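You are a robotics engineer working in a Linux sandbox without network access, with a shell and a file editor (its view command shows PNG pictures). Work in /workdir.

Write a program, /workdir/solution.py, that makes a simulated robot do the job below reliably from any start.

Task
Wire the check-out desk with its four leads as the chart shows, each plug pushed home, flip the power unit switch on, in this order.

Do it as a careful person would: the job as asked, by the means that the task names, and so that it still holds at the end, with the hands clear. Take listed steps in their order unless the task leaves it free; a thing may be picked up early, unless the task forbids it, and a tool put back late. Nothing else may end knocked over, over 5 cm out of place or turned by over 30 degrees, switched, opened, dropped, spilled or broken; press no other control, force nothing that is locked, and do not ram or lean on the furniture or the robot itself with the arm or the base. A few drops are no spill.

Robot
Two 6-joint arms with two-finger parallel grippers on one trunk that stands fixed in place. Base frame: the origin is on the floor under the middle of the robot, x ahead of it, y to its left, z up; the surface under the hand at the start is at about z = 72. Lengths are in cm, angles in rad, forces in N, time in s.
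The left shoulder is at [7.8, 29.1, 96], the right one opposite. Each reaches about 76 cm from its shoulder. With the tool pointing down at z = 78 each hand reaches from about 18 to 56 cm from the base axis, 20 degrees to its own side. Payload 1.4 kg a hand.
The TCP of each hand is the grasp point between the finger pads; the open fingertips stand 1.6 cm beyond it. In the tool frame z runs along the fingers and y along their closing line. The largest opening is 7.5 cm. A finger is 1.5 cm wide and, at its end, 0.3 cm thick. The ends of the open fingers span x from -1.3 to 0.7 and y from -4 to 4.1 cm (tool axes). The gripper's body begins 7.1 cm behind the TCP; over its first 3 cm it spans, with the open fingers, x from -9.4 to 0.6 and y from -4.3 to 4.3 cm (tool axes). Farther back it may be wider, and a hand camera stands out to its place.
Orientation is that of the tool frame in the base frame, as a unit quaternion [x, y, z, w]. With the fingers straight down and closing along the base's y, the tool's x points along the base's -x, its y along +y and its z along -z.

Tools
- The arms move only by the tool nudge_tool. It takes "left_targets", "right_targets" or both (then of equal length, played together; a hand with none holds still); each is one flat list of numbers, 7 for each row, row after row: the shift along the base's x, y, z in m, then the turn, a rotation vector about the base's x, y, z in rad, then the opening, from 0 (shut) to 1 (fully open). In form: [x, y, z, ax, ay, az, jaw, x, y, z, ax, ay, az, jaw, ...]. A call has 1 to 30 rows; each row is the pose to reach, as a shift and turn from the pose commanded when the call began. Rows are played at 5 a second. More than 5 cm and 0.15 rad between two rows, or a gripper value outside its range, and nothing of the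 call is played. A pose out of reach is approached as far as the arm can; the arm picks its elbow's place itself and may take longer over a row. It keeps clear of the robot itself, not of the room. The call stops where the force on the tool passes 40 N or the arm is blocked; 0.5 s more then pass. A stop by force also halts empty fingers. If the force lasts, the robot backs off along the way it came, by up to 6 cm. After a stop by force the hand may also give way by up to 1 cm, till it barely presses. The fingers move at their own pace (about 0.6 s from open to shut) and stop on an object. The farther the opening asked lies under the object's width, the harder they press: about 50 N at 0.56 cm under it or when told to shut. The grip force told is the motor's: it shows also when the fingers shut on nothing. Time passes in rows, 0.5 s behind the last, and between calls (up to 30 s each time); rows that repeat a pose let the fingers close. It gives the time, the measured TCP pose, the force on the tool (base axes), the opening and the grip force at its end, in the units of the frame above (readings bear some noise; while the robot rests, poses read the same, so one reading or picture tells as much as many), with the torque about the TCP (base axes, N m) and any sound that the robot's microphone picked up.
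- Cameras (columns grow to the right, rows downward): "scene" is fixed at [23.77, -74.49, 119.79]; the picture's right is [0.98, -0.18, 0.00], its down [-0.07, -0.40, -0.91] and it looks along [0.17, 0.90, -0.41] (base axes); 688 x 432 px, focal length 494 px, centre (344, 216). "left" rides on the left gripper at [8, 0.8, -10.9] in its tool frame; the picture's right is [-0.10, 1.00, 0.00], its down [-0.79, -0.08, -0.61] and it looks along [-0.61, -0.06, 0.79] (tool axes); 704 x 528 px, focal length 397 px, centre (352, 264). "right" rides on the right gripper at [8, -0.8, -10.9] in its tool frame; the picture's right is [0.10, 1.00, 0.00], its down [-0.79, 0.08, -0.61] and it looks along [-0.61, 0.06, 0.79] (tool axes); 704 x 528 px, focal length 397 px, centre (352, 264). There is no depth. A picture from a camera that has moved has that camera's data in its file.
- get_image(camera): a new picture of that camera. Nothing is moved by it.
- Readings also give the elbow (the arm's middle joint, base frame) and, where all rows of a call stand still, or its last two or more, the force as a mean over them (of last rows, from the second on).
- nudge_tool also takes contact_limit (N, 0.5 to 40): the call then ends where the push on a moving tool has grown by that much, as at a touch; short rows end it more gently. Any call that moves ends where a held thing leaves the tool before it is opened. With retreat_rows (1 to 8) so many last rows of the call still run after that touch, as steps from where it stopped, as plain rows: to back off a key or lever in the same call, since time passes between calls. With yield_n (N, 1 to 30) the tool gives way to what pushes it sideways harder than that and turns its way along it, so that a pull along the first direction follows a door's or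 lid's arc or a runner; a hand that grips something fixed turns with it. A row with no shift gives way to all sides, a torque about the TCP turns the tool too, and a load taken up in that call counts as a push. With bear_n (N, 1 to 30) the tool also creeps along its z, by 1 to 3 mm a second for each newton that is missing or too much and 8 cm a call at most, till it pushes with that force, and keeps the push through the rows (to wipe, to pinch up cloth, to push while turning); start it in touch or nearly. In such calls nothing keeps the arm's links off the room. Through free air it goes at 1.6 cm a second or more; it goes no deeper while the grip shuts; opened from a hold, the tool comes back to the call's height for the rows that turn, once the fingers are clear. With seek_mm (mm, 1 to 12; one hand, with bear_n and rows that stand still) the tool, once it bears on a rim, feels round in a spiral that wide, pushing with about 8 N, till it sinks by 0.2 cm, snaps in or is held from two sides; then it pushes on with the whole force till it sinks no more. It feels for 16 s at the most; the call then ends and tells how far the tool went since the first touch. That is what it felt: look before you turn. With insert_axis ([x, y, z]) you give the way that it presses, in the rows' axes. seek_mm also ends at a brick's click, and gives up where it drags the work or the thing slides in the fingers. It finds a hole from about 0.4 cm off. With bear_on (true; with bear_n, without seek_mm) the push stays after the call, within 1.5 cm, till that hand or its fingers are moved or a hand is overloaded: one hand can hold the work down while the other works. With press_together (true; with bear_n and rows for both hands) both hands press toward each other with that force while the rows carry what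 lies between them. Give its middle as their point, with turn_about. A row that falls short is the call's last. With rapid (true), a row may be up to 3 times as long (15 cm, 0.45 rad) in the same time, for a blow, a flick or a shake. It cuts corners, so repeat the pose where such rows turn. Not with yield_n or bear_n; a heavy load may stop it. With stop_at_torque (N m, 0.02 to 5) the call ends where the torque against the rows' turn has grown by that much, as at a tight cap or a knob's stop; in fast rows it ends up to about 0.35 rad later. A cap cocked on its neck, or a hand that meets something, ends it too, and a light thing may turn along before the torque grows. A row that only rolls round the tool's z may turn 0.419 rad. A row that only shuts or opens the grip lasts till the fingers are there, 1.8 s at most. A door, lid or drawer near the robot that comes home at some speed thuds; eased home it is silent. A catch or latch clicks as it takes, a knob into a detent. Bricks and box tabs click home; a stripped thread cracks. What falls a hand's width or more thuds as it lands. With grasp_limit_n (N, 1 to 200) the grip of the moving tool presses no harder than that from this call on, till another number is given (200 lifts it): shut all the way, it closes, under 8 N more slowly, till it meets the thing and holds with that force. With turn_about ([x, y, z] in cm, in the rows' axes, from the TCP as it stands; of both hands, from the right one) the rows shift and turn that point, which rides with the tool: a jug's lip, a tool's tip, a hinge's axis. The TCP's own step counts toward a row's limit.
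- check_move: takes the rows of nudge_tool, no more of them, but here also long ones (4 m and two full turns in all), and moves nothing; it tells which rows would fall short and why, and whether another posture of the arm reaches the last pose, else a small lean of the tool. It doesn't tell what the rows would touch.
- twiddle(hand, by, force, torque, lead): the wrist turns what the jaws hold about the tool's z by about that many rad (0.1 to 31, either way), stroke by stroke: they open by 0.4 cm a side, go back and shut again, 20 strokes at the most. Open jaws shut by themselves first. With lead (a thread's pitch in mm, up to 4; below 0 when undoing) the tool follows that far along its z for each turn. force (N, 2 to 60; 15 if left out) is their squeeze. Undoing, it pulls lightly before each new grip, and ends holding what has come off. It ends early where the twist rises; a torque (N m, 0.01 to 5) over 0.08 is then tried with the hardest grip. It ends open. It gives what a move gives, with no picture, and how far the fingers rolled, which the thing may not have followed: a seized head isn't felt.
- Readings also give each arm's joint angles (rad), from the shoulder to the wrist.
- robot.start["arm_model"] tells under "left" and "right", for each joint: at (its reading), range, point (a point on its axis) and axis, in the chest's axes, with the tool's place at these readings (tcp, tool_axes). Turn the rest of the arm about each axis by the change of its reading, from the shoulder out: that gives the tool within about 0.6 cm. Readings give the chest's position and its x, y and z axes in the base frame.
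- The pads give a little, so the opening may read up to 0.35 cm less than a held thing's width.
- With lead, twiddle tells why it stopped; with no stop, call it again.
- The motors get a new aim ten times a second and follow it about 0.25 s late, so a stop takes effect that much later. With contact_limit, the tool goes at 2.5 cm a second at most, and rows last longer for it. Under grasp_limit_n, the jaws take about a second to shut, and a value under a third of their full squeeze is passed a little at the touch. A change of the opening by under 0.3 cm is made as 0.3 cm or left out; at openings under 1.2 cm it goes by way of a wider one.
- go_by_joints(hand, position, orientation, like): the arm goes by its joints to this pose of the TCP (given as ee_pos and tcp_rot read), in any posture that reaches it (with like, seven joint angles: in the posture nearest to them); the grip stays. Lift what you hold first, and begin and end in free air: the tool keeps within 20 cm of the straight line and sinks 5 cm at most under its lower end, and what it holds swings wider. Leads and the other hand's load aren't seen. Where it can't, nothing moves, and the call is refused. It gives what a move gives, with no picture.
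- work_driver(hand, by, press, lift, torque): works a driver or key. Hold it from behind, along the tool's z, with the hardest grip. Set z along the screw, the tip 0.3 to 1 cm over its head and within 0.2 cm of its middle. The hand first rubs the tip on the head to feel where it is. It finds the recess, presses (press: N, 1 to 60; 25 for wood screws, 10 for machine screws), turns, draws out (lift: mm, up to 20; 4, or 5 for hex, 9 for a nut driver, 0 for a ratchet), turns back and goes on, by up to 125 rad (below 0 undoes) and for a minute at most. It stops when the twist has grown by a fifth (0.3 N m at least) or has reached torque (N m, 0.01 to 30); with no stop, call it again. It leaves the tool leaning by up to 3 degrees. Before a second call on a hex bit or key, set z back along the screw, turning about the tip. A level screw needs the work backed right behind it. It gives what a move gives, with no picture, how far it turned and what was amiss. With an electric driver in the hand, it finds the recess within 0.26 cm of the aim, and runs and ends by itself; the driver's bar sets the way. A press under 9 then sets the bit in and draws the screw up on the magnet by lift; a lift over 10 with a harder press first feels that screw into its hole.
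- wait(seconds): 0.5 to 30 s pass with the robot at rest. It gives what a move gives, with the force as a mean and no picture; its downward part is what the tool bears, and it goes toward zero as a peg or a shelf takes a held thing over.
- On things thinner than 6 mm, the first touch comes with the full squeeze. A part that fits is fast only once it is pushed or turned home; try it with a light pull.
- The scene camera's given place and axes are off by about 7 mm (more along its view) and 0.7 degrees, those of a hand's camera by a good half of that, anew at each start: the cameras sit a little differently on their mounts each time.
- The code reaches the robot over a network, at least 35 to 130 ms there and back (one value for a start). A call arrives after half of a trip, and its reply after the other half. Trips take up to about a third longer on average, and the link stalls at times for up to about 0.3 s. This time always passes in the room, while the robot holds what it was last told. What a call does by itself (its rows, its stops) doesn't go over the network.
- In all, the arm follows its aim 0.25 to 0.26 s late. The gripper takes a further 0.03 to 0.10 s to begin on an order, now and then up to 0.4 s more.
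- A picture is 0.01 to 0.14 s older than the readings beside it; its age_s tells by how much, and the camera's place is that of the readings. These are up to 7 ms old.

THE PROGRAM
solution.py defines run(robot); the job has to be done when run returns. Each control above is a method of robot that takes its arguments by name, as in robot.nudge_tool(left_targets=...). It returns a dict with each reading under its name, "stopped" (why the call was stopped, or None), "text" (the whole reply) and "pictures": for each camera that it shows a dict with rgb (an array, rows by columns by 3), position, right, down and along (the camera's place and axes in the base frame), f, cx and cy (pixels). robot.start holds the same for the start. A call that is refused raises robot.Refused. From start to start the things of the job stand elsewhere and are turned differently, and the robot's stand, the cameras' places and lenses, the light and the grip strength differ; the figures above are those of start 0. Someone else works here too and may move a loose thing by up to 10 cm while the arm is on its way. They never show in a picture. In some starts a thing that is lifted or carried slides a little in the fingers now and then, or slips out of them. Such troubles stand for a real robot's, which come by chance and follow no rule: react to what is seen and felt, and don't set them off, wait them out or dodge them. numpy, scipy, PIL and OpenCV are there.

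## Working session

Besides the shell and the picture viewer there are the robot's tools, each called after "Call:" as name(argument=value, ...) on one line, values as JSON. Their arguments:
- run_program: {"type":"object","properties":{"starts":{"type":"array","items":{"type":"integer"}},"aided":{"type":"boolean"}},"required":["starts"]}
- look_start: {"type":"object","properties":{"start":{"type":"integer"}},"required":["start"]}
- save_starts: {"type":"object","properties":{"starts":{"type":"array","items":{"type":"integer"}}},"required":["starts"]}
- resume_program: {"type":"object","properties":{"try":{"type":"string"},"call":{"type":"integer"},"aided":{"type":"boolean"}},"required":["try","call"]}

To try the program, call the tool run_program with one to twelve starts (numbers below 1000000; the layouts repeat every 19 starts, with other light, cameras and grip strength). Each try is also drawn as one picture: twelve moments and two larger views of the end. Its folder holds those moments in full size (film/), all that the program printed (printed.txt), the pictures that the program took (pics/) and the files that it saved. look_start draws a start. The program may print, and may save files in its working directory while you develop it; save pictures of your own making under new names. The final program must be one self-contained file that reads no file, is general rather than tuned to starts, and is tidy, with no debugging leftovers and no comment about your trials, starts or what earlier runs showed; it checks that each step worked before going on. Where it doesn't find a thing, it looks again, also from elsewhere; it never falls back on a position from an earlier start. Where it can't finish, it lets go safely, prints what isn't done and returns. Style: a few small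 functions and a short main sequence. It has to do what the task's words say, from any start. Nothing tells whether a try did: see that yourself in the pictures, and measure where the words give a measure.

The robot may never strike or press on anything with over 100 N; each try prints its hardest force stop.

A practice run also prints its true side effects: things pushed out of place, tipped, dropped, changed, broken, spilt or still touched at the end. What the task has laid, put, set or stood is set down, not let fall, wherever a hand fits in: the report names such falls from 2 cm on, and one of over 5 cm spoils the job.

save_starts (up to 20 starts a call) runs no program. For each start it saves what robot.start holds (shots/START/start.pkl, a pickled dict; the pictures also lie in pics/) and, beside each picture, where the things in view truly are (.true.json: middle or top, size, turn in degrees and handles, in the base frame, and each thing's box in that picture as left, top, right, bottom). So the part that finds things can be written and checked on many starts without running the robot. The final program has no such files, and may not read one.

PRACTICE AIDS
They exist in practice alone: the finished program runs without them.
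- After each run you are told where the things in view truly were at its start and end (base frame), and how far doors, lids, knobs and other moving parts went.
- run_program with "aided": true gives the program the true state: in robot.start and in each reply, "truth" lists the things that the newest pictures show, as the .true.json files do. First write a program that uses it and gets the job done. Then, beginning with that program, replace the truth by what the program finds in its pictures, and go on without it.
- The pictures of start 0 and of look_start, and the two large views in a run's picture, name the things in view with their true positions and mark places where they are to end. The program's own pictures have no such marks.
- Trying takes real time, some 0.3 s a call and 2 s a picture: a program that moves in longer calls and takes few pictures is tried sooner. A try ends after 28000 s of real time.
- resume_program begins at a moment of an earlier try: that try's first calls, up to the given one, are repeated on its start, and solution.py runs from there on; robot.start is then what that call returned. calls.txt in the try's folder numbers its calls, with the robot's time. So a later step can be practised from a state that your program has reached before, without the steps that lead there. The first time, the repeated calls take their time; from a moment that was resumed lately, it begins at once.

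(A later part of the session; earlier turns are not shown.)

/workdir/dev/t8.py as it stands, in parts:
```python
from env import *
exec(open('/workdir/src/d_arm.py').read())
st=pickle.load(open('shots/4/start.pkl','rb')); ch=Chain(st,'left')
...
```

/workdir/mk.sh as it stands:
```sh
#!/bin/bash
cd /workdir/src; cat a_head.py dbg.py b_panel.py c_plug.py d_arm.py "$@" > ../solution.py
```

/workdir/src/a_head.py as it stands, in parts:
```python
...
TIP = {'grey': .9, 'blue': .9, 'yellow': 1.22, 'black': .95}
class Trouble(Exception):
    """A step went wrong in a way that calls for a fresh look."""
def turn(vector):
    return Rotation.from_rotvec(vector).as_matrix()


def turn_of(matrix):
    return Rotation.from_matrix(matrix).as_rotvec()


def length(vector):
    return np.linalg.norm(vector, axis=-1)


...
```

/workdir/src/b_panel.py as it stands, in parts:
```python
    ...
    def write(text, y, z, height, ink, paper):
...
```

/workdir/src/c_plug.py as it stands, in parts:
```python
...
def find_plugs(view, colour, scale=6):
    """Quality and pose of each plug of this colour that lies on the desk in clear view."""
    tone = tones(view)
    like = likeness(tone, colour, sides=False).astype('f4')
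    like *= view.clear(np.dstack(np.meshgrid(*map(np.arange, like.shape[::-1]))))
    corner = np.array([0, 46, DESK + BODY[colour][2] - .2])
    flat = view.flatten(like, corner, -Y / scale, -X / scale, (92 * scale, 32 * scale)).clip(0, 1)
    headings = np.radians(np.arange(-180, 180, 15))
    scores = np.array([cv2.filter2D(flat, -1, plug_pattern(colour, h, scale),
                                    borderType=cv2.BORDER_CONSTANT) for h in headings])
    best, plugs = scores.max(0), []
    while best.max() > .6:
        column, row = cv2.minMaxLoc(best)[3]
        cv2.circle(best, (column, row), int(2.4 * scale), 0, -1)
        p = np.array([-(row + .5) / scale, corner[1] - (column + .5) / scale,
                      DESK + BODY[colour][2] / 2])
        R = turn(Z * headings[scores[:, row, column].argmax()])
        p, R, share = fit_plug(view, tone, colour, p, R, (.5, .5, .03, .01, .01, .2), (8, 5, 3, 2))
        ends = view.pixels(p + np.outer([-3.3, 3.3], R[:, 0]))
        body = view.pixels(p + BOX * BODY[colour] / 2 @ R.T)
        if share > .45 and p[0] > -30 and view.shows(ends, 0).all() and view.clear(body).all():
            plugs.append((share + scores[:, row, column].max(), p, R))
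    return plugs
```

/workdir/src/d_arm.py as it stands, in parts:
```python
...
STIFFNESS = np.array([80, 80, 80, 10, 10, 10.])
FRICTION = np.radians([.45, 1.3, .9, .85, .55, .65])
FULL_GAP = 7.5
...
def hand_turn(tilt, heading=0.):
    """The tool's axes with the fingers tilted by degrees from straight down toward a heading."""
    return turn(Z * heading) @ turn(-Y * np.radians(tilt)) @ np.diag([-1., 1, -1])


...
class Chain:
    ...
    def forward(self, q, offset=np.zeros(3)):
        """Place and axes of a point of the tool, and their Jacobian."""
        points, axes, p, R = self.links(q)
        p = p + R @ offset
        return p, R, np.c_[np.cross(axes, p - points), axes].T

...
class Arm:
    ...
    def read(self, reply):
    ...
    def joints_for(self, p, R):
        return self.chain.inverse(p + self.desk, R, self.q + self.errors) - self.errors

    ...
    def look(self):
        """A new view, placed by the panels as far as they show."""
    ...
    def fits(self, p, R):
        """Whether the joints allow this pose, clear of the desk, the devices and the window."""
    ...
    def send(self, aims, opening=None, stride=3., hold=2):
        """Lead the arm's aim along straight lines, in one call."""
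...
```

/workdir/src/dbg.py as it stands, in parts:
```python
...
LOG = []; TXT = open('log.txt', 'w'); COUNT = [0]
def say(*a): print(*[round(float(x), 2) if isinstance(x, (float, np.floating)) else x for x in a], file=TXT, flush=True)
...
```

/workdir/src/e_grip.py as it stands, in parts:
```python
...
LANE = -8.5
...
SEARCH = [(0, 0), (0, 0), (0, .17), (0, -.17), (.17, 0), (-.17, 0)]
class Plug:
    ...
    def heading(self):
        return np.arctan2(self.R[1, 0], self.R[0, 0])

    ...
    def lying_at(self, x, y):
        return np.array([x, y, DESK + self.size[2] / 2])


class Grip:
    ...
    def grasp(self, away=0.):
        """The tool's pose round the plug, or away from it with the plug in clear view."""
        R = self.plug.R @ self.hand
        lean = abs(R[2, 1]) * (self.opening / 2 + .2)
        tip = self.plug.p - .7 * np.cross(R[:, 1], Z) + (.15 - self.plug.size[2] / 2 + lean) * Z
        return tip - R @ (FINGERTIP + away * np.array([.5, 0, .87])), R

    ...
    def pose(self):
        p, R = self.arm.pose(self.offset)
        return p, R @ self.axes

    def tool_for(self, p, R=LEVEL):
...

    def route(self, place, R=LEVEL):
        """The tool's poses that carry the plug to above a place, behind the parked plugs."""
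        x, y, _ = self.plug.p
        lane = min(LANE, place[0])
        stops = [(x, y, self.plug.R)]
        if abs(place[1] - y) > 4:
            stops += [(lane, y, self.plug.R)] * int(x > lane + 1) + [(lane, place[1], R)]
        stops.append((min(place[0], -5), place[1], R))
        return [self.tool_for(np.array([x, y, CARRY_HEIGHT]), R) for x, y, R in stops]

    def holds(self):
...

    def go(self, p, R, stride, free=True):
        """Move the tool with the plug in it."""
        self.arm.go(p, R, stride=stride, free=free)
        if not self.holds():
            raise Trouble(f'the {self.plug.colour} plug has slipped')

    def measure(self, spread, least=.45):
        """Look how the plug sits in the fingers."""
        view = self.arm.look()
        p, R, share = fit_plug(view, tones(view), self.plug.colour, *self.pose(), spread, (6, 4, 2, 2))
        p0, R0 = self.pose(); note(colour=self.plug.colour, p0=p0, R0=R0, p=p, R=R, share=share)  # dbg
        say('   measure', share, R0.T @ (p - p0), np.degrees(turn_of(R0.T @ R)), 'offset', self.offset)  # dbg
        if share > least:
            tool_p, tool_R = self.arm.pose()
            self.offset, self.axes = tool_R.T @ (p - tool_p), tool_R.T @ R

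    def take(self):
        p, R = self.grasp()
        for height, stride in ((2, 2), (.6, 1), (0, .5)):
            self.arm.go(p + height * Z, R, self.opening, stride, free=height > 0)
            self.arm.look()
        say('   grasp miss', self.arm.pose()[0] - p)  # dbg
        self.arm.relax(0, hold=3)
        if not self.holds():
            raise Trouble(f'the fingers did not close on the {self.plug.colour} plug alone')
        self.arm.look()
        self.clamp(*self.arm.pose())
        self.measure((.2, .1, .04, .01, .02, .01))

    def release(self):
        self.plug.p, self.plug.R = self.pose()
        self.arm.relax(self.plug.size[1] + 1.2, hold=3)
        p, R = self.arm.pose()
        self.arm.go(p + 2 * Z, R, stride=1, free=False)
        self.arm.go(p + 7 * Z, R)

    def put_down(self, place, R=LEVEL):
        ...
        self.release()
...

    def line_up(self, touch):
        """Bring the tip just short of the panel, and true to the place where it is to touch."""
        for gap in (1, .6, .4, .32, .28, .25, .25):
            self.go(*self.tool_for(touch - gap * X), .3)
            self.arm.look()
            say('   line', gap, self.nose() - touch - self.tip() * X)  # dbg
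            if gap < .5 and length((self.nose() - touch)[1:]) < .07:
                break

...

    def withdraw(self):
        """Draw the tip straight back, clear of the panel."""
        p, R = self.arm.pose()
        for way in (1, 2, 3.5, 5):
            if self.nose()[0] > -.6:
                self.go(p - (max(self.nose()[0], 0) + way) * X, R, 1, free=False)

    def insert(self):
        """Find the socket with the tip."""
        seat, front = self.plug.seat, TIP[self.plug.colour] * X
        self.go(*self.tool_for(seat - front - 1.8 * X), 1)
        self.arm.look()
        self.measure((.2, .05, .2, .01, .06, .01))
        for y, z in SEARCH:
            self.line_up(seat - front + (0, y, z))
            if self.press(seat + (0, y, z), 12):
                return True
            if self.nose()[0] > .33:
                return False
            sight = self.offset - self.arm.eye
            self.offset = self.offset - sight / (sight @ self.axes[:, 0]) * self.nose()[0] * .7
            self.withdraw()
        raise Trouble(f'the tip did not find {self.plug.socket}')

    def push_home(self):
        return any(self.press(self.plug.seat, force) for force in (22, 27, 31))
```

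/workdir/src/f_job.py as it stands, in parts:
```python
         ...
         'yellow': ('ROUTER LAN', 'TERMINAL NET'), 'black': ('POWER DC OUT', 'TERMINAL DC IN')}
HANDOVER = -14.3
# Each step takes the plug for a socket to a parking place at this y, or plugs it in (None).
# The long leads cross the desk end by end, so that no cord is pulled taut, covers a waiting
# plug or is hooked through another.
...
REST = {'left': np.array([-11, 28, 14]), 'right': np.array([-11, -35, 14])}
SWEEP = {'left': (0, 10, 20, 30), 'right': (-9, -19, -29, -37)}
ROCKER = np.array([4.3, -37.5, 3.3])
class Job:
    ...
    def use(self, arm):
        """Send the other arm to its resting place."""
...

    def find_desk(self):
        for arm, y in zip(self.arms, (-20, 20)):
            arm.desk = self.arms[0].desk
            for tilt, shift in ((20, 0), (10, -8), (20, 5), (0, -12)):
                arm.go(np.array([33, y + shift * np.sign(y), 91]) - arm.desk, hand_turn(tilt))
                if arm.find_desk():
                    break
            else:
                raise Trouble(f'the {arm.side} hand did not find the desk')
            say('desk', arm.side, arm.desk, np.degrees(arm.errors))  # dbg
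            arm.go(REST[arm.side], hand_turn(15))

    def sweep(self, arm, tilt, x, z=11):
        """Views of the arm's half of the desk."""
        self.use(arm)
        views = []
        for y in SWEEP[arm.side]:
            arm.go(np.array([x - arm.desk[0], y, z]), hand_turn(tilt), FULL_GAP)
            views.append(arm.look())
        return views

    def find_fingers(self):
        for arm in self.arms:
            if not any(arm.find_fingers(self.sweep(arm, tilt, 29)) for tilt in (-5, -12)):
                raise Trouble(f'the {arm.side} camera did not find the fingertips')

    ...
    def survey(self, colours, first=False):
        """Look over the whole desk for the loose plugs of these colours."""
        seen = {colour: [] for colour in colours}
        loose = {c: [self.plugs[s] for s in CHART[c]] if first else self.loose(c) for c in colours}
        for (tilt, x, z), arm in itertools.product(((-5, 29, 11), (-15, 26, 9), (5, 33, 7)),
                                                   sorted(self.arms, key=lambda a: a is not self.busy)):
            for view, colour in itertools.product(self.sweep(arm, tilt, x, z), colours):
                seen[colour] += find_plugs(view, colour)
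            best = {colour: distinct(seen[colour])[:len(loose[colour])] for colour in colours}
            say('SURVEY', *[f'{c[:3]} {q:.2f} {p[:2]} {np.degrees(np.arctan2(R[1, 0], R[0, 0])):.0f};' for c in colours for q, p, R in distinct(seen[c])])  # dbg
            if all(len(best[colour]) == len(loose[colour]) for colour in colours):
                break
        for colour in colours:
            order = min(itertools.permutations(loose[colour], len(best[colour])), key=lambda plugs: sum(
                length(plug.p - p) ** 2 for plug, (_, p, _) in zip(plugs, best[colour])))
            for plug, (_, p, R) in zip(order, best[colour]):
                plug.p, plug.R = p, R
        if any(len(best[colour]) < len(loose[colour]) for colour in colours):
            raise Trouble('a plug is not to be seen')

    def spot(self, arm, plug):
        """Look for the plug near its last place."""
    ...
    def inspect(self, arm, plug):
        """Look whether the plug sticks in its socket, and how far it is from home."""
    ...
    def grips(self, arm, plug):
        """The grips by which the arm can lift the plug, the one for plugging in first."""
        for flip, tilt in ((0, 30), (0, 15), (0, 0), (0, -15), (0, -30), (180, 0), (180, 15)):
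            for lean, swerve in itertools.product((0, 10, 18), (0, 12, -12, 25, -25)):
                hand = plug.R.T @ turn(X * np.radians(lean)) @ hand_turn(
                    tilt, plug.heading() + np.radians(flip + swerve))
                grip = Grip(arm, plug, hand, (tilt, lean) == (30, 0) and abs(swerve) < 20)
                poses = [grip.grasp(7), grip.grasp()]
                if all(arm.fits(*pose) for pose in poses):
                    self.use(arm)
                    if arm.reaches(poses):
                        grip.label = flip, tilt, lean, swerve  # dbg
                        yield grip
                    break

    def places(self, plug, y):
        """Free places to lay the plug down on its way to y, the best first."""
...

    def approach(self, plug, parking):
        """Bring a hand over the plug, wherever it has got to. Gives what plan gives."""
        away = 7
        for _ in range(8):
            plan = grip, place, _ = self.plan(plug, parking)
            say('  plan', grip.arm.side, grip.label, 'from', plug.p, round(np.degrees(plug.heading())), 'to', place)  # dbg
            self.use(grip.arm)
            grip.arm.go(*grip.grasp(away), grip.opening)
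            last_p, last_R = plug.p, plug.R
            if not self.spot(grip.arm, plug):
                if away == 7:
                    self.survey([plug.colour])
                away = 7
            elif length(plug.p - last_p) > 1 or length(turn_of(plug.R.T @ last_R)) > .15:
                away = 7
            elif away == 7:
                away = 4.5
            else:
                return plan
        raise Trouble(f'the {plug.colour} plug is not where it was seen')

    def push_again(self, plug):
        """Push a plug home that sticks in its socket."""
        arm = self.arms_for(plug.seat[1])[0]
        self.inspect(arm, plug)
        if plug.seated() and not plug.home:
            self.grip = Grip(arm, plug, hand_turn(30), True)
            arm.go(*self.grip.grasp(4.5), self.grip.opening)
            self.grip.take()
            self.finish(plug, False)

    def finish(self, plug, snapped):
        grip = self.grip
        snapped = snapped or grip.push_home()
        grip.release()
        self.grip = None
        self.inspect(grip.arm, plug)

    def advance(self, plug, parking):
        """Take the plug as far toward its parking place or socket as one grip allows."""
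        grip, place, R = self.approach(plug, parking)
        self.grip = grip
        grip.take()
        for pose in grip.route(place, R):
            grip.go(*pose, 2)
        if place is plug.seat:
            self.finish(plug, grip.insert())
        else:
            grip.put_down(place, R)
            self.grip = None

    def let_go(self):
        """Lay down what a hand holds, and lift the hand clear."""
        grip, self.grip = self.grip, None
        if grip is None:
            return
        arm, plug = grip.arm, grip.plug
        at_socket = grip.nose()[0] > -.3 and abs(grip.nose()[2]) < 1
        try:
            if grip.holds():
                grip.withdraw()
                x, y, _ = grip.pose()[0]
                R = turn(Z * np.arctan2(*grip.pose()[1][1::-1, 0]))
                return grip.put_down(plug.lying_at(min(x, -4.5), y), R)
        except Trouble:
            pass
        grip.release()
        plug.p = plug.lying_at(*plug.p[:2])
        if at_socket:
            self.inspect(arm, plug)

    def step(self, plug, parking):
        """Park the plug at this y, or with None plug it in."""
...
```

```bash
cd /workdir && python - <<'E'
def sub(path, pairs):
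    s=open(path).read()
    for a,b in pairs:
        assert a in s, a
        s=s.replace(a,b)
    open(path,'w').write(s)
s=open('src/d_arm.py').read()
a=s.index("    def go(self, p, R"); b=s.index("    def find_desk(")
s=s[:a]+'''    def drive(self, q, opening=None, stride=3., free=True):
        """Bring the joints to these angles, with each one's aim ahead by its lag.

        In free air the lags are corrected by how far each joint has missed.
        """
        way = np.sign(q - self.q) * (abs(q - self.q) > np.radians(.04))
        aim = np.where(way, q + self.sag + way * self.friction,
                       self.q + self.sag + .7 * (self.aim - self.q - self.sag))
        LOG.append(('go', self.side, dict(q0=self.q, aim0=self.aim, want=q, aim=aim, stride=stride, free=free, sag=self.sag, friction=self.friction)))  # dbg
        reply = self.send([aim], opening, stride)
        if reply['stopped']:
            raise Trouble(reply['stopped'])
        if free and self.aim is aim:
            miss = np.clip(q - self.q, -.02, .02) * abs(way)
            self.sag = np.clip(self.sag + .55 * miss, -.07, .07)
            self.friction = np.clip(self.friction + .25 * way * miss, FRICTION / 3, 2 * FRICTION)
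        return reply

    def go(self, p, R, opening=None, stride=3., free=True):
        return self.drive(self.joints_for(p, R), opening, stride, free)

    def relax(self, opening):
        """Work the fingers in place, with no push in any direction."""
        self.send([self.q + self.sag], opening, hold=3)

    def shifted(self, point, shift):
        """Joint angles that shift a point of the tool a little, with the soft wrist kept still."""
        jacobian = self.chain.forward(self.q + self.errors, point)[2]
        return self.q + np.r_[np.linalg.solve(jacobian[:3, :3], shift), 0, 0, 0]

    def pushing(self, point, shift, force):
        """The aim that shifts a point of the tool and presses it straight ahead with a force."""
        q = self.shifted(point, shift)
        way = np.clip((self.shifted(point, X) - self.q) / .004, -1, 1)
        levers = self.chain.forward(q + self.errors, point)[2][0] / 100
        return q + self.sag + way * self.friction + levers * force / STIFFNESS

'''+s[b:]
open('src/d_arm.py','w').write(s)

s=open('src/e_grip.py').read()
a=s.index("    def line_up("); b=s.index("    def withdraw(")
s=s[:a]+'''    def point(self):
        """The end of the plug's tip, in the tool frame."""
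        return self.offset + (self.plug.size[0] / 2 + TIP[self.plug.colour]) * self.axes[:, 0]

    def nose(self):
        return self.arm.pose(self.point())[0]

    def line_up(self, mouth):
        """Bring the tip just short of a place on the panel, in steps that all lead ahead."""
        centre = mouth - length(self.point() - self.offset) * X
        for _ in range(3):
            for gap in (2, 1.3):
                self.go(*self.tool_for(centre - gap * X), .8)
                self.arm.look()
            while (way := mouth - self.nose())[0] > .17:
                say('   line', -way)  # dbg
                if way[0] < .42 and length(way[1:]) < .08:
                    return
                before = self.arm.q
                self.arm.drive(self.arm.shifted(self.point(), [min(.25, way[0] / 2), *way[1:]]), stride=.15)
                self.arm.look()
                if length(self.arm.q - before) < 1e-4:
                    break
            say('   line', -way)  # dbg
            if length(way[1:]) < .11:
                return

    def press(self, mouth, force):
        """Press the plug straight in and ease off. Tells whether it snapped home."""
        way, depth = mouth - self.nose(), TIP[self.plug.colour]
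        steps = [(at, 0) for at in np.arange(.1 - way[0], .1, .1)] + [(.2, .7), (.3, 1.5), (.5, 2.5)]
        steps = [step for step in steps if step[0] + way[0] > 0]
        forces = [*np.arange(4, force, 4), force, force, force, *np.arange(force - 6, 2, -6), 2]
        steps += [(depth, force) for force in forces]
        reply = self.arm.send([self.arm.pushing(self.point(), way + at * X, force)
                               for at, force in steps], stride=1.2)
        self.check()
        self.arm.look()
        say('   pressed', force, 'nose', self.nose() - self.plug.seat * Y, reply.get('heard'))  # dbg
        return 'snap' in str(reply.get('heard'))

'''+s[b:]
a=s.index("    def insert(")
s=s[:a]+'''    def insert(self):
        """Find the socket with the tip, and push the plug home."""
        socket = self.plug.seat * Y
        self.go(*self.tool_for(socket - 4.6 * X), 1)  # dbg
        self.arm.look()  # dbg
        self.measure((.2, .05, .2, .01, .06, .01), 2)  # dbg
        for y, z in SEARCH:
            self.line_up(socket + (0, y, z))
            if self.press(socket + (0, y, z), 12) or self.nose()[0] > .27 and self.push_home():
                return
            if self.nose()[0] > .55:
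                return
            sight = self.offset - self.arm.eye
            self.offset = self.offset - sight / (sight @ self.axes[:, 0]) * self.nose()[0] * .5
            self.withdraw()
        raise Trouble(f'the tip did not find {self.plug.socket}')

    def push_home(self):
        return any(self.press(self.nose() * (Y + Z), force) for force in (22, 28))

'''
open('src/e_grip.py','w').write(s)
sub('src/e_grip.py',[('''        x, y, _ = self.plug.p
        lane = min(LANE, place[0])
        stops = [(x, y, self.plug.R)]
        if abs(place[1] - y) > 4:
            stops += [(lane, y, self.plug.R)] * int(x > lane + 1) + [(lane, place[1], R)]
''','''        x, y, _ = self.plug.p
        lane, lifted = min(LANE, place[0]), self.plug.R @ self.hand @ self.axes
        stops = [(x, y, lifted)]
        if abs(place[1] - y) > 4:
            stops += [(lane, y, lifted)] * int(x > lane + 1) + [(lane, place[1], R)]
'''),('''    def go(self, p, R, stride, free=True):
        """Move the tool with the plug in it."""
        self.arm.go(p, R, stride=stride, free=free)
        if not self.holds():
            raise Trouble(f'the {self.plug.colour} plug has slipped')
''','''    def check(self):
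        if not self.holds():
            raise Trouble(f'the fingers do not hold the {self.plug.colour} plug')

    def go(self, p, R, stride, free=True):
        """Move the tool with the plug in it."""
        self.arm.go(p, R, stride=stride, free=free)
        self.check()
'''),('''        self.arm.relax(0, hold=3)
        if not self.holds():
            raise Trouble(f'the fingers did not close on the {self.plug.colour} plug alone')
        self.arm.look()
''','''        self.arm.relax(0)
        self.check()
        self.arm.look()
'''),("self.plug.size[1] + 1.2, hold=3)","self.plug.size[1] + 1.2)"),("least=.45","least=.35")])
sub('src/c_plug.py',[("[-3.3, 3.3]","[-2.5, 2.5]")])
s=open('src/f_job.py').read()
a=s.index("    def approach("); b=s.index("    def push_again(")
s=s[:a]+'''    def approach(self, plug, parking):
        """Bring a hand over the plug, wherever it has got to. Gives what plan gives."""
        for _ in range(6):
            plan = grip, place, _ = self.plan(plug, parking)
            say('  plan', grip.arm.side, grip.label, 'from', plug.p, round(np.degrees(plug.heading())), 'to', place)  # dbg
            self.use(grip.arm)
            grip.arm.go(*grip.grasp(HOVER), grip.opening)
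            last_p, last_R = plug.p, plug.R
            if not self.spot(grip.arm, plug):
                self.survey([plug.colour])
            elif length(plug.p - last_p) < .8 and length(turn_of(plug.R.T @ last_R)) < .12:
                return plan
        raise Trouble(f'the {plug.colour} plug is not where it was seen')

'''+s[b:]
open('src/f_job.py','w').write(s)
sub('src/f_job.py',[("grip.grasp(7)","grip.grasp(HOVER)"),("grasp(4.5)","grasp(HOVER)"),("HANDOVER = -14.3\n","HANDOVER = -14.3\nHOVER = 5.2\n"),
("SWEEP = {'left': (0, 10, 20, 30), 'right': (-9, -19, -29, -37)}","SWEEP = {'left': (2, 13, 23, 33), 'right': (-8, -18, -28, -38)}"),
("def sweep(self, arm, tilt, x, z=11):","def sweep(self, arm, tilt, x, z, opening):"),("hand_turn(tilt), FULL_GAP)","hand_turn(tilt), opening)"),
("self.sweep(arm, tilt, 29)","self.sweep(arm, tilt, 29, 11, FULL_GAP)"),("self.sweep(arm, tilt, x, z)","self.sweep(arm, tilt, x, z, 0)"),
('''            self.finish(plug, False)

    def finish(self, plug, snapped):
        grip = self.grip
        snapped = snapped or grip.push_home()
        grip.release()
        self.grip = None
        self.inspect(grip.arm, plug)
''','''            self.grip.push_home()
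            self.finish()

    def finish(self):
        grip, self.grip = self.grip, None
        grip.release()
        self.inspect(grip.arm, grip.plug)
'''),("            self.finish(plug, grip.insert())","            grip.insert()\n            self.finish()"),
('''                x, y, _ = grip.pose()[0]
                R = turn(Z * np.arctan2(*grip.pose()[1][1::-1, 0]))
                return grip.put_down(plug.lying_at(min(x, -4.5), y), R)
''','''                plug.p, plug.R = grip.pose()
                R = turn(Z * plug.heading())
                place = min((place for place in self.places(plug, plug.p[1])
                             if arm.fits(*grip.tool_for(place, R))),
                            key=lambda place: length(place - plug.p), default=None)
                if place is not None:
                    grip.go(*grip.tool_for(place + 2.8 * Z, R), 1)
                    return grip.put_down(place, R)
''')])
E
./mk.sh e_grip.py f_job.py
cat > dev/sum.sh <<'E'
#!/bin/bash
# short digest of a run
for d in /workdir/runs/$1*; do echo "== $(basename $d)"; grep -E "^STEP|^TROUBLE|^  plan|^   pressed|^   inspect|^SURVEY|^rocker|!!" $d/log.txt | grep -v "heard: \(snap\|click\)$" | sed -E 's/^[lr] ([0-9.]+) at (\[[^]]*\]).*!!/ !! \1 \2/; s/ +/ /g; s/\[ /[/g; s/ None$//; s/TERMINAL //; s/ -2\.[0-9]+ ?\]/]/g' | uniq | cut -c1-${2:-150} | paste -s -d'|' | sed 's/|STEP /\n/g; s/| /|/g'; done
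E
chmod +x dev/sum.sh
```

```text
(no output)
```

Call:
run_program(starts=[0,4,6])

```text
start 0: the program ran to its end; ended at 742 s after 670 calls; force stops 0; side effects: none; picture: runs/011_start0/film.png
truly, at the start (base frame, cm): grey lead middle [27.1, -11.0, 72.2]; grey plug middle [37.8, 7.6, 72.6], turned -83.0 degrees; grey plug middle [42.1, -26.1, 72.6], turned -83.0 degrees; blue lead middle [35.5, 21.9, 72.3]; blue plug middle [42.9, 32.1, 72.6], turned -83.0 degrees; blue plug middle [45.1, 13.7, 72.6], turned -83.0 degrees; yellow lead middle [30.4, -14.8, 72.3]; yellow plug middle [35.5, -3.3, 72.7], turned -70.0 degrees; yellow plug middle [41.7, -20.3, 72.7], turned -70.0 degrees; black lead middle [27.4, 31.6, 72.2]; black plug middle [44.1, 45.3, 72.6], turned -104.0 degrees; black plug middle [36.0, 11.8, 72.6], turned -104.0 degrees; power unit switch middle [53.5, -27.5, 78.3], turned to -14.0 degrees (shut -14.0, open 14.0)
truly, at the end (base frame, cm): grey lead middle [34.6, 28.0, 72.9]; grey plug middle [47.8, 44.5, 75.0], turned -90.0 degrees; grey plug middle [47.8, 12.8, 74.9], turned -89.0 degrees; blue lead middle [38.8, 25.1, 73.3]; blue plug middle [47.8, 31.8, 74.9], turned -90.0 degrees; blue plug middle [47.8, 18.4, 74.9], turned -90.0 degrees; yellow lead middle [38.7, -4.1, 73.3]; yellow plug middle [48.0, 1.6, 75.0], turned -91.0 degrees; yellow plug middle [47.9, -10.1, 75.0], turned -92.0 degrees; black lead middle [34.9, -9.2, 72.9]; black plug middle [47.8, 7.2, 74.9], turned -89.0 degrees; black plug middle [47.9, -27.5, 75.0], turned -90.0 degrees; power unit switch middle [53.5, -27.5, 78.3], turned to 14.0 degrees (shut -14.0, open 14.0); return carton middle [21.7, -51.5, 73.8], turned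 -90.0 degrees
truly, parts that move: power unit switch turns from -14 (shut) to 14 (open) degrees: -14 at the start, -14 to 14 on the way, 14 at the end
The desk is wired and switched on.

start 4: the program ran to its end; ended at 787 s after 711 calls; force stops 0; side effects: none; picture: runs/011_start4/film.png
truly, at the start (base frame, cm): grey lead middle [24.2, -1.6, 72.2]; grey plug middle [40.0, 12.8, 72.6], turned -100.0 degrees; grey plug middle [33.9, -20.7, 72.6], turned -100.0 degrees; blue lead middle [31.7, 38.3, 72.3]; blue plug middle [41.5, 46.2, 72.6], turned -99.0 degrees; blue plug middle [38.6, 27.9, 72.6], turned -99.0 degrees; yellow lead middle [33.8, -6.4, 72.3]; yellow plug middle [40.7, 4.0, 72.7], turned -79.0 degrees; yellow plug middle [44.0, -13.6, 72.7], turned -79.0 degrees; black lead middle [27.1, 38.3, 72.2]; black plug middle [43.3, 52.6, 72.6], turned -101.0 degrees; black plug middle [36.4, 18.8, 72.6], turned -101.0 degrees; power unit switch middle [53.5, -22.5, 78.3], turned to -14.0 degrees (shut -14.0, open 14.0)
truly, at the end (base frame, cm): grey lead middle [34.6, 33.0, 72.9]; grey plug middle [47.8, 49.5, 74.9], turned -90.0 degrees; grey plug middle [47.8, 17.8, 74.9], turned -90.0 degrees; blue lead middle [38.8, 30.1, 73.3]; blue plug middle [47.8, 36.8, 74.9], turned -90.0 degrees; blue plug middle [47.8, 23.4, 74.9], turned -90.0 degrees; yellow lead middle [38.7, 0.8, 73.3]; yellow plug middle [48.0, 6.6, 74.9], turned -90.0 degrees; yellow plug middle [47.8, -5.1, 75.0], turned -92.0 degrees; black lead middle [34.9, -4.0, 72.9]; black plug middle [47.8, 12.2, 74.9], turned -90.0 degrees; black plug middle [47.9, -22.5, 74.9], turned -91.0 degrees; power unit switch middle [53.5, -22.5, 78.3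], turned to 14.0 degrees (shut -14.0, open 14.0); return carton middle [21.7, -46.5, 73.8], turned -90.0 degrees
truly, parts that move: power unit switch turns from -14 (shut) to 14 (open) degrees: -14 at the start, -14 to 14 on the way, 14 at the end
The desk is wired and switched on.

start 6: the program ran to its end; ended at 816 s after 788 calls; force stops 0; side effects: none; picture: runs/011_start6/film.png
truly, at the start (base frame, cm): grey lead middle [25.9, -17.5, 72.2]; grey plug middle [39.4, -0.9, 72.6], turned -92.0 degrees; grey plug middle [38.4, -34.9, 72.6], turned -92.0 degrees; blue lead middle [24.9, 27.0, 72.3]; blue plug middle [37.2, 29.6, 72.6], turned -126.0 degrees; blue plug middle [26.4, 14.6, 72.6], turned -125.0 degrees; yellow lead middle [27.7, -20.0, 72.3]; yellow plug middle [36.1, -10.7, 72.7], turned -88.0 degrees; yellow plug middle [36.7, -28.7, 72.7], turned -88.0 degrees; black lead middle [14.5, 24.4, 70.7]; black plug middle [25.5, 42.8, 72.7], turned -84.0 degrees; black plug middle [28.9, 8.5, 72.6], turned -85.0 degrees; power unit switch middle [48.5, -32.5, 78.3], turned to -14.0 degrees (shut -14.0, open 14.0)
truly, at the end (base frame, cm): grey lead middle [29.6, 22.9, 72.9]; grey plug middle [42.8, 39.5, 74.9], turned -90.0 degrees; grey plug middle [42.8, 7.7, 74.9], turned -89.0 degrees; blue lead middle [33.8, 20.1, 73.4]; blue plug middle [42.8, 26.8, 74.9], turned -90.0 degrees; blue plug middle [42.8, 13.4, 75.0], turned -89.0 degrees; yellow lead middle [33.8, -9.3, 73.3]; yellow plug middle [43.0, -3.4, 74.9], turned -90.0 degrees; yellow plug middle [43.0, -15.2, 75.0], turned -90.0 degrees; black lead middle [30.0, -14.1, 72.9]; black plug middle [42.8, 2.2, 74.9], turned -89.0 degrees; black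 plug middle [42.9, -32.5, 75.0], turned -89.0 degrees; power unit switch middle [48.5, -32.5, 78.3], turned to 14.0 degrees (shut -14.0, open 14.0); return carton middle [16.7, -56.5, 73.8], turned -90.0 degrees
truly, parts that move: power unit switch turns from -14 (shut) to 14 (open) degrees: -14 at the start, -14 to 14 on the way, 14 at the end
The desk is wired and switched on.
```

```bash
cd /workdir && dev/sum.sh 011 | sed -E 's/\|plan [^|]*\|plan/|plan/g' | cut -c1-420
```

```text
== 011_start0
SURVEY gre 1.98 [-11.68] 8; blu 2.07 [-6.56 22.07] 6; blu 2.03 [-4.34 3.69] 7; yel 1.97 [-14.1 -13.41] 20; bla 2.12 [-13.53 1.76] -14; bla 2.05 [-5.33|SURVEY gre 2.04 [-7.28 -36.13] 7; gre 2.00 [-11.7] 8; blu 2.07 [-6.56 22.07] 6; blu 2.06 [-4.31 3.74] 7; yel 2.07 [-14.09 -13.41] 20; yel 1.94 [-7.94 
PRINT|plan left (0, 30, 0, 0) from [-4.31 3.74] 7 to [-1.6 8.4 0. ]|pressed 12 nose [0.45 0.03 0. ]|pressed 22 nose [0.89 0.03 0.02] snap|inspect PRINT 1.0 [-0.12 0.01 0.04]
PRINTER USB|plan left (0, 30, 0, 0) from [-6.61 22.38] -16 to [-1.6 21.8 0. ]|pressed 12 nose [0.46 0.04 -0.05]|pressed 22 nose [0.89 0.06 -0.03] snap|inspect PRINTER USB 0.99 [-0.1 0.03 -0. ]
POWER DC OUT 2.8|plan left (0, 30, 0, 0) from [-13.53 1.76] -14 to [-5. 2.8]
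SCANNER USB -2.8|plan left (0, 30, 0, 0) from [-11.7 -2.41] 8 to [-5. -2.8]
NET|plan right (0, 30, 0, 0) from [-14.09 -13.41] 20 to [-1.6 -8.4 0. ]|SURVEY yel 2.09 [-14.09 -13.41] 20; yel 1.95 [-7.94 -30.33] 20;|plan right (0, 30, 0, 0) from [-14.09 -13.41] 20 to [-1.6 -8.4 0. ]|SURVEY yel 2.11 [-14.09 -13.41] 21; yel 1.94 [-7.94 -30.34] 20;|plan right (0, 30, 0, 0) from [-14.09 -13.41] 21 to [-1.6 -8.4 0. ]|pressed 12 nose [0.93 -0.02 -0.07]|pressed 22 nose [1.2 -0.02 -0.06]|pressed 28 nose
ROUTER LAN|plan right (0, 30, 0, 0) from [-7.8 -29.22] -22 to [-1.6 -20.2 0. ]|pressed 12 nose [0.82 0.01 -0.04]|pressed 22 nose [1.12 0.01 -0.02]|!! 333.0 [-2.4 -20.11 1.2 ] stopped in row 15 (right hand): the arm was blocked; the commanded pose is now the measured one|pressed 28 nose [1.16 0.01 -0.01]|inspect ROUTER LAN 0.87 [-0.15 0.1 -0.03]
SCAN -14.3|plan right (0, 30, 0, 0) from [-7.28 -36.13] 7 to [-5. -14.3]
DC IN 15|plan left (0, 30, 0, 12) from [-5.33 35.28] -13 to [-5. 15.]
SCANNER USB 28|plan left (0, 30, 0, 0) from [-5.2 -2.58] -21 to [-5. 28.]
SCAN -2.8|plan left (0, 30, 0, 0) from [-5.01 -13.96] -13 to [-5. -2.8]
SCANNER USB|plan left (0, 30, 0, 0) from [-5.02 27.99] 10 to [-1.6 34.5 0. ]|pressed 12 nose [0.48 0.01 -0.03]|pressed 22 nose [0.93 0.01 -0.02] snap|inspect SCANNER USB 0.51 [-0.09 0.01 0.05]
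POWER DC OUT -14.3|plan left (0, 30, 0, 0) from [-5.52 3.15] 10 to [-5. -14.3]
SCAN|plan left (0, 30, 0, 0) from [-5.86 -3.1] 11 to [-1.6 2.8 0. ]|pressed 12 nose [0.46 0. -0.07]|pressed 22 nose [0.9 0.01 -0.05] snap|inspect SCAN 0.7 [-0.13 -0. 0.01]
DC IN|plan left (0, 30, 0, 0) from [-4.54 15.06] -39 to [-1.6 -2.8 0. ]|pressed 12 nose [0.55 -0.02 -0.07]|pressed 22 nose [1.02 -0.01 -0.06] snap|inspect DC IN 0.71 [-0.1 -0.05 0.01]
POWER DC OUT|plan right (0, 30, 0, 0) from [-5.56 -14.3] 19 to [-1.6 -37.5 0. ]|pressed 12 nose [0.56 -0.05 -0.05]|pressed 22 nose [1. -0.06 -0.05] snap|inspect POWER DC OUT 0.81 [-0.04 0. 0.01]|inspect SCANNER USB 0.57 [-0.08 0.02 0.05]|inspect PRINTER USB 0.99 [-0.12 0.04 0.02]|inspect PRINT 1.0 [-0.12 -0. 0.05]|inspect SCAN 0.88 [-0.12 0.01 -0. ]|inspect DC IN 0.75 [-0.11 -0.03 0.02]|inspect NET 0.95 [-0.04 0.03 0
== 011_start4
SURVEY gre 2.00 [-9.45] -11; blu 2.10 [-10.8 12.87] -9; blu 2.05 [-7.91 31.18] -8; yel 1.96 [-8.98 -11. ] 12; bla 2.12 [-13.03 3.77] -11; bla 1.97 [-6|SURVEY gre 2.00 [-9.45] -11; gre 1.81 [-15.51 -35.71] -9; blu 2.10 [-10.8 12.87] -9; blu 2.05 [-7.91 31.18] -8; yel 2.02 [-5.58 -28.68] 10; yel 1.96 [
PRINT|plan left (0, 30, 0, 0) from [-10.8 12.87] -9 to [-1.6 8.4 0. ]|pressed 12 nose [0.53 -0.02 -0.1 ]|pressed 22 nose [1.01 -0.01 -0.08] snap|inspect PRINT 1.0 [-0.14 0.01 0.02]
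PRINTER USB|plan left (0, 30, 0, 0) from [-7.78 30.44] 24 to [-1.6 21.8 0. ]|pressed 12 nose [0.45 0.01 -0.08]|pressed 22 nose [0.92 0.02 -0.05] snap|inspect PRINTER USB 1.0 [-0.14 0.02 0.01]
POWER DC OUT 2.8|plan left (0, 30, 0, 0) from [-13.03 3.77] -11 to [-5. 2.8]
SCANNER USB -2.8|plan left (0, 30, 0, 0) from [-9.45 -2.23] -11 to [-5. -2.8]
NET|plan left (0, 30, 0, 0) from [-8.98 -11.] 12 to [-1.6 -8.4 0. ]|pressed 12 nose [0.79 0.02 -0.06]|pressed 22 nose [1.16 0.04 -0.03]|pressed 28 nose [1.29 0.04 -0.03] snap|inspect NET 0.87 [-0.11 -0.03 -0. ]
ROUTER LAN|plan right (0, 30, 0, 0) from [-5.46 -28.29] -8 to [-1.6 -20.2 0. ]|pressed 12 nose [0.86 0.08 -0.05]|pressed 22 nose [0.98 0.07 -0.05]|!! 333.1 [-2.58 -20.11 1.17] stopped in row 15 (right hand): the arm was blocked; the commanded pose is now the measured one|pressed 28 nose [1.15 0.07 -0.03]|inspect ROUTER LAN 0.95 [-0.18 0.09 -0.03]
SCAN -14.3|plan right (0, 30, 0, 0) from [-15.51 -35.71] -9 to [-5. -14.3]
DC IN 15|plan left (0, 30, 10, 12) from [-6.2 37.61] -11 to [-5. 15.]
SCANNER USB 28|plan left (0, 30, 0, 0) from [-4.89 -2.85] -24 to [-5. 28.]
SCAN -2.8|plan left (0, 30, 0, 0) from [-4.83 -13.9] -11 to [-5. -2.8]
SCANNER USB|plan left (0, 30, 0, 0) from [-5.12 28.05] 12 to [-1.6 34.5 0. ]|pressed 12 nose [0.47 0.02 -0.05]|pressed 22 nose [0.94 0.02 -0.04] snap|inspect SCANNER USB 0.49 [-0.14 0.02 0.03]
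POWER DC OUT -14.3|plan left (0, 30, 0, 0) from [-5.11 3.13] 8 to [-5. -14.3]
SCAN|plan left (0, 30, 0, 0) from [-5.46 -3.26] 11 to [-1.6 2.8 0. ]|pressed 12 nose [0.47 -0. -0.09]|pressed 22 nose [0.94 0.01 -0.08] snap|inspect SCAN 0.88 [-0.1 0.02 -0. ]
DC IN|plan left (0, 30, 0, 0) from [-4.58 15.21] -37 to [-1.6 -2.8 0. ]|pressed 12 nose [0.63 0.01 -0.08]|pressed 22 nose [1.06 0.02 -0.06] snap|inspect DC IN 0.76 [-0.12 -0.01 0.01]
POWER DC OUT|plan right (0, 30, 0, 0) from [-5.44 -14.26] 19 to [-1.6 -37.5 0. ]|pressed 12 nose [0.63 0.02 -0.08]|pressed 22 nose [1.09 0.01 -0.07] snap|inspect POWER DC OUT 0.73 [-0.05 0.02 -0. ]|inspect SCANNER USB 0.54 [-0.15 0.01 0.04]|inspect PRINTER USB 1.0 [-0.12 0.02 0. ]|inspect PRINT 1.0 [-0.12 -0. 0.01]|inspect SCAN 0.79 [-0.1 0.01 -0.01]|inspect DC IN 0.69 [-0.12 -0. 0.01]|inspect NET 0.84 [-0.09 -0. 0.0
== 011_start6
SURVEY gre 2.09 [-5.01 -5.9 ] -2; blu 2.10 [-7.27 24.6 ] -36; blu 2.04 [-18.02 9.55] -36; yel 2.00 [-8.49 -15.77] 2; bla 2.09 [-15.64 3.51] 5; bla 1.9|SURVEY gre 2.09 [-5.01 -5.9 ] -2; gre 2.09 [-6.08 -39.88] -2; blu 2.10 [-7.27 24.6 ] -36; blu 2.04 [-18.02 9.55] -36; yel 2.10 [-7.88 -33.8 ] 2; yel 2
PRINT|plan left (0, 30, 0, 0) from [-10.5 8.4] 0 to [-1.6 8.4 0. ]|pressed 12 nose [0.2 0.11 -0.12]|pressed 12 nose [0.02 0.24 -0.29]|pressed 12 nose [0.43 0.04 -0.03]|pressed 22 nose [0.89 0.03 -0.02] snap|inspect PRINT 1.0 [-0.08 -0. 0.02]
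PRINTER USB|plan left (0, 30, 0, 0) from [-7.26 24.2] -11 to [-1.6 21.8 0. ]|pressed 12 nose [0.47 0.02 -0.07]|pressed 22 nose [0.92 0.02 -0.06] snap|inspect PRINTER USB 1.0 [-0.1 0.01 0. ]
POWER DC OUT 2.8|plan left (0, 30, 0, 0) from [-10.5 2.8] 0 to [-5. 2.8]
SCANNER USB -2.8
NET|plan right (0, 30, 0, 0) from [-8.47 -15.79] 3 to [-1.6 -8.4 0. ]|pressed 12 nose [0.84 -0. -0.04]|pressed 22 nose [1.27 -0.02 -0.03] snap|inspect NET 0.92 [-0.1 0.06 0.02]
ROUTER LAN|plan right (0, 30, 0, 0) from [-7.83 -32.18] -39 to [-1.6 -20.2 0. ]|pressed 12 nose [0.9 -0.03 -0.04]|pressed 22 nose [1.34 -0.05 -0.03] snap|inspect ROUTER LAN 0.91 [-0.02 0.03 -0.01]
SCAN -14.3|plan right (0, 30, 0, 0) from [-6.08 -39.88] -2 to [-5. -14.3]
DC IN 15|plan left (0, 15, 0, 0) from [-13. 15.] 0 to [-7.5 15.]|plan left (0, 30, 0, 0) from [-13.45 14.91] -64 to [-5. 15.]
SCANNER USB 28|plan left (0, 30, 0, 0) from [-5.08 -5.73] -29 to [-5. 28.]
SCAN -2.8|plan right (0, 30, 0, 0) from [-5.06 -13.91] -11 to [-5. -2.8]
SCANNER USB|plan left (0, 30, 0, 0) from [-5.01 27.98] 10 to [-1.6 34.5 0. ]|pressed 12 nose [0.5 -0.02 -0.06]|pressed 22 nose [0.95 -0.01 -0.04] snap|inspect SCANNER USB 0.52 [-0.13 0.03 0.03]
POWER DC OUT -14.3|plan right (0, 30, 0, 0) from [-5.31 2.89] 10 to [-5. -14.3]
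SCAN|plan left (0, 30, 0, 0) from [-6.23 -3.27] 12 to [-1.6 2.8 0. ]|pressed 12 nose [0.46 -0.03 -0.07]|pressed 22 nose [0.9 -0.01 -0.05] snap|inspect SCAN 0.63 [-0.15 -0.04 0.02]
DC IN|plan left (0, 30, 0, 0) from [-5.08 15.18] -36 to [-1.6 -2.8 0. ]|pressed 12 nose [0.66 -0.04 -0.09]|pressed 22 nose [1.12 -0.02 -0.08] snap|inspect DC IN 0.72 [-0.11 -0.02 -0. ]
POWER DC OUT|plan right (0, 30, 0, 0) from [-5.41 -14.28] 21 to [-1.6 -37.5 0. ]|pressed 12 nose [0.52 -0.03 -0.03]|pressed 22 nose [1. -0.03 -0.02] snap|inspect POWER DC OUT 0.85 [-0.06 -0.03 0.03]|inspect SCANNER USB 0.54 [-0.13 0.01 0.05]|inspect PRINTER USB 0.97 [-0.09 0.02 0.01]|inspect PRINT 1.0 [-0.08 -0.01 0.03]|inspect SCAN 0.69 [-0.13 -0.02 -0. ]|inspect DC IN 0.69 [-0.11 -0.02 0. ]|inspect NET 0.9 [-0.14 0
```

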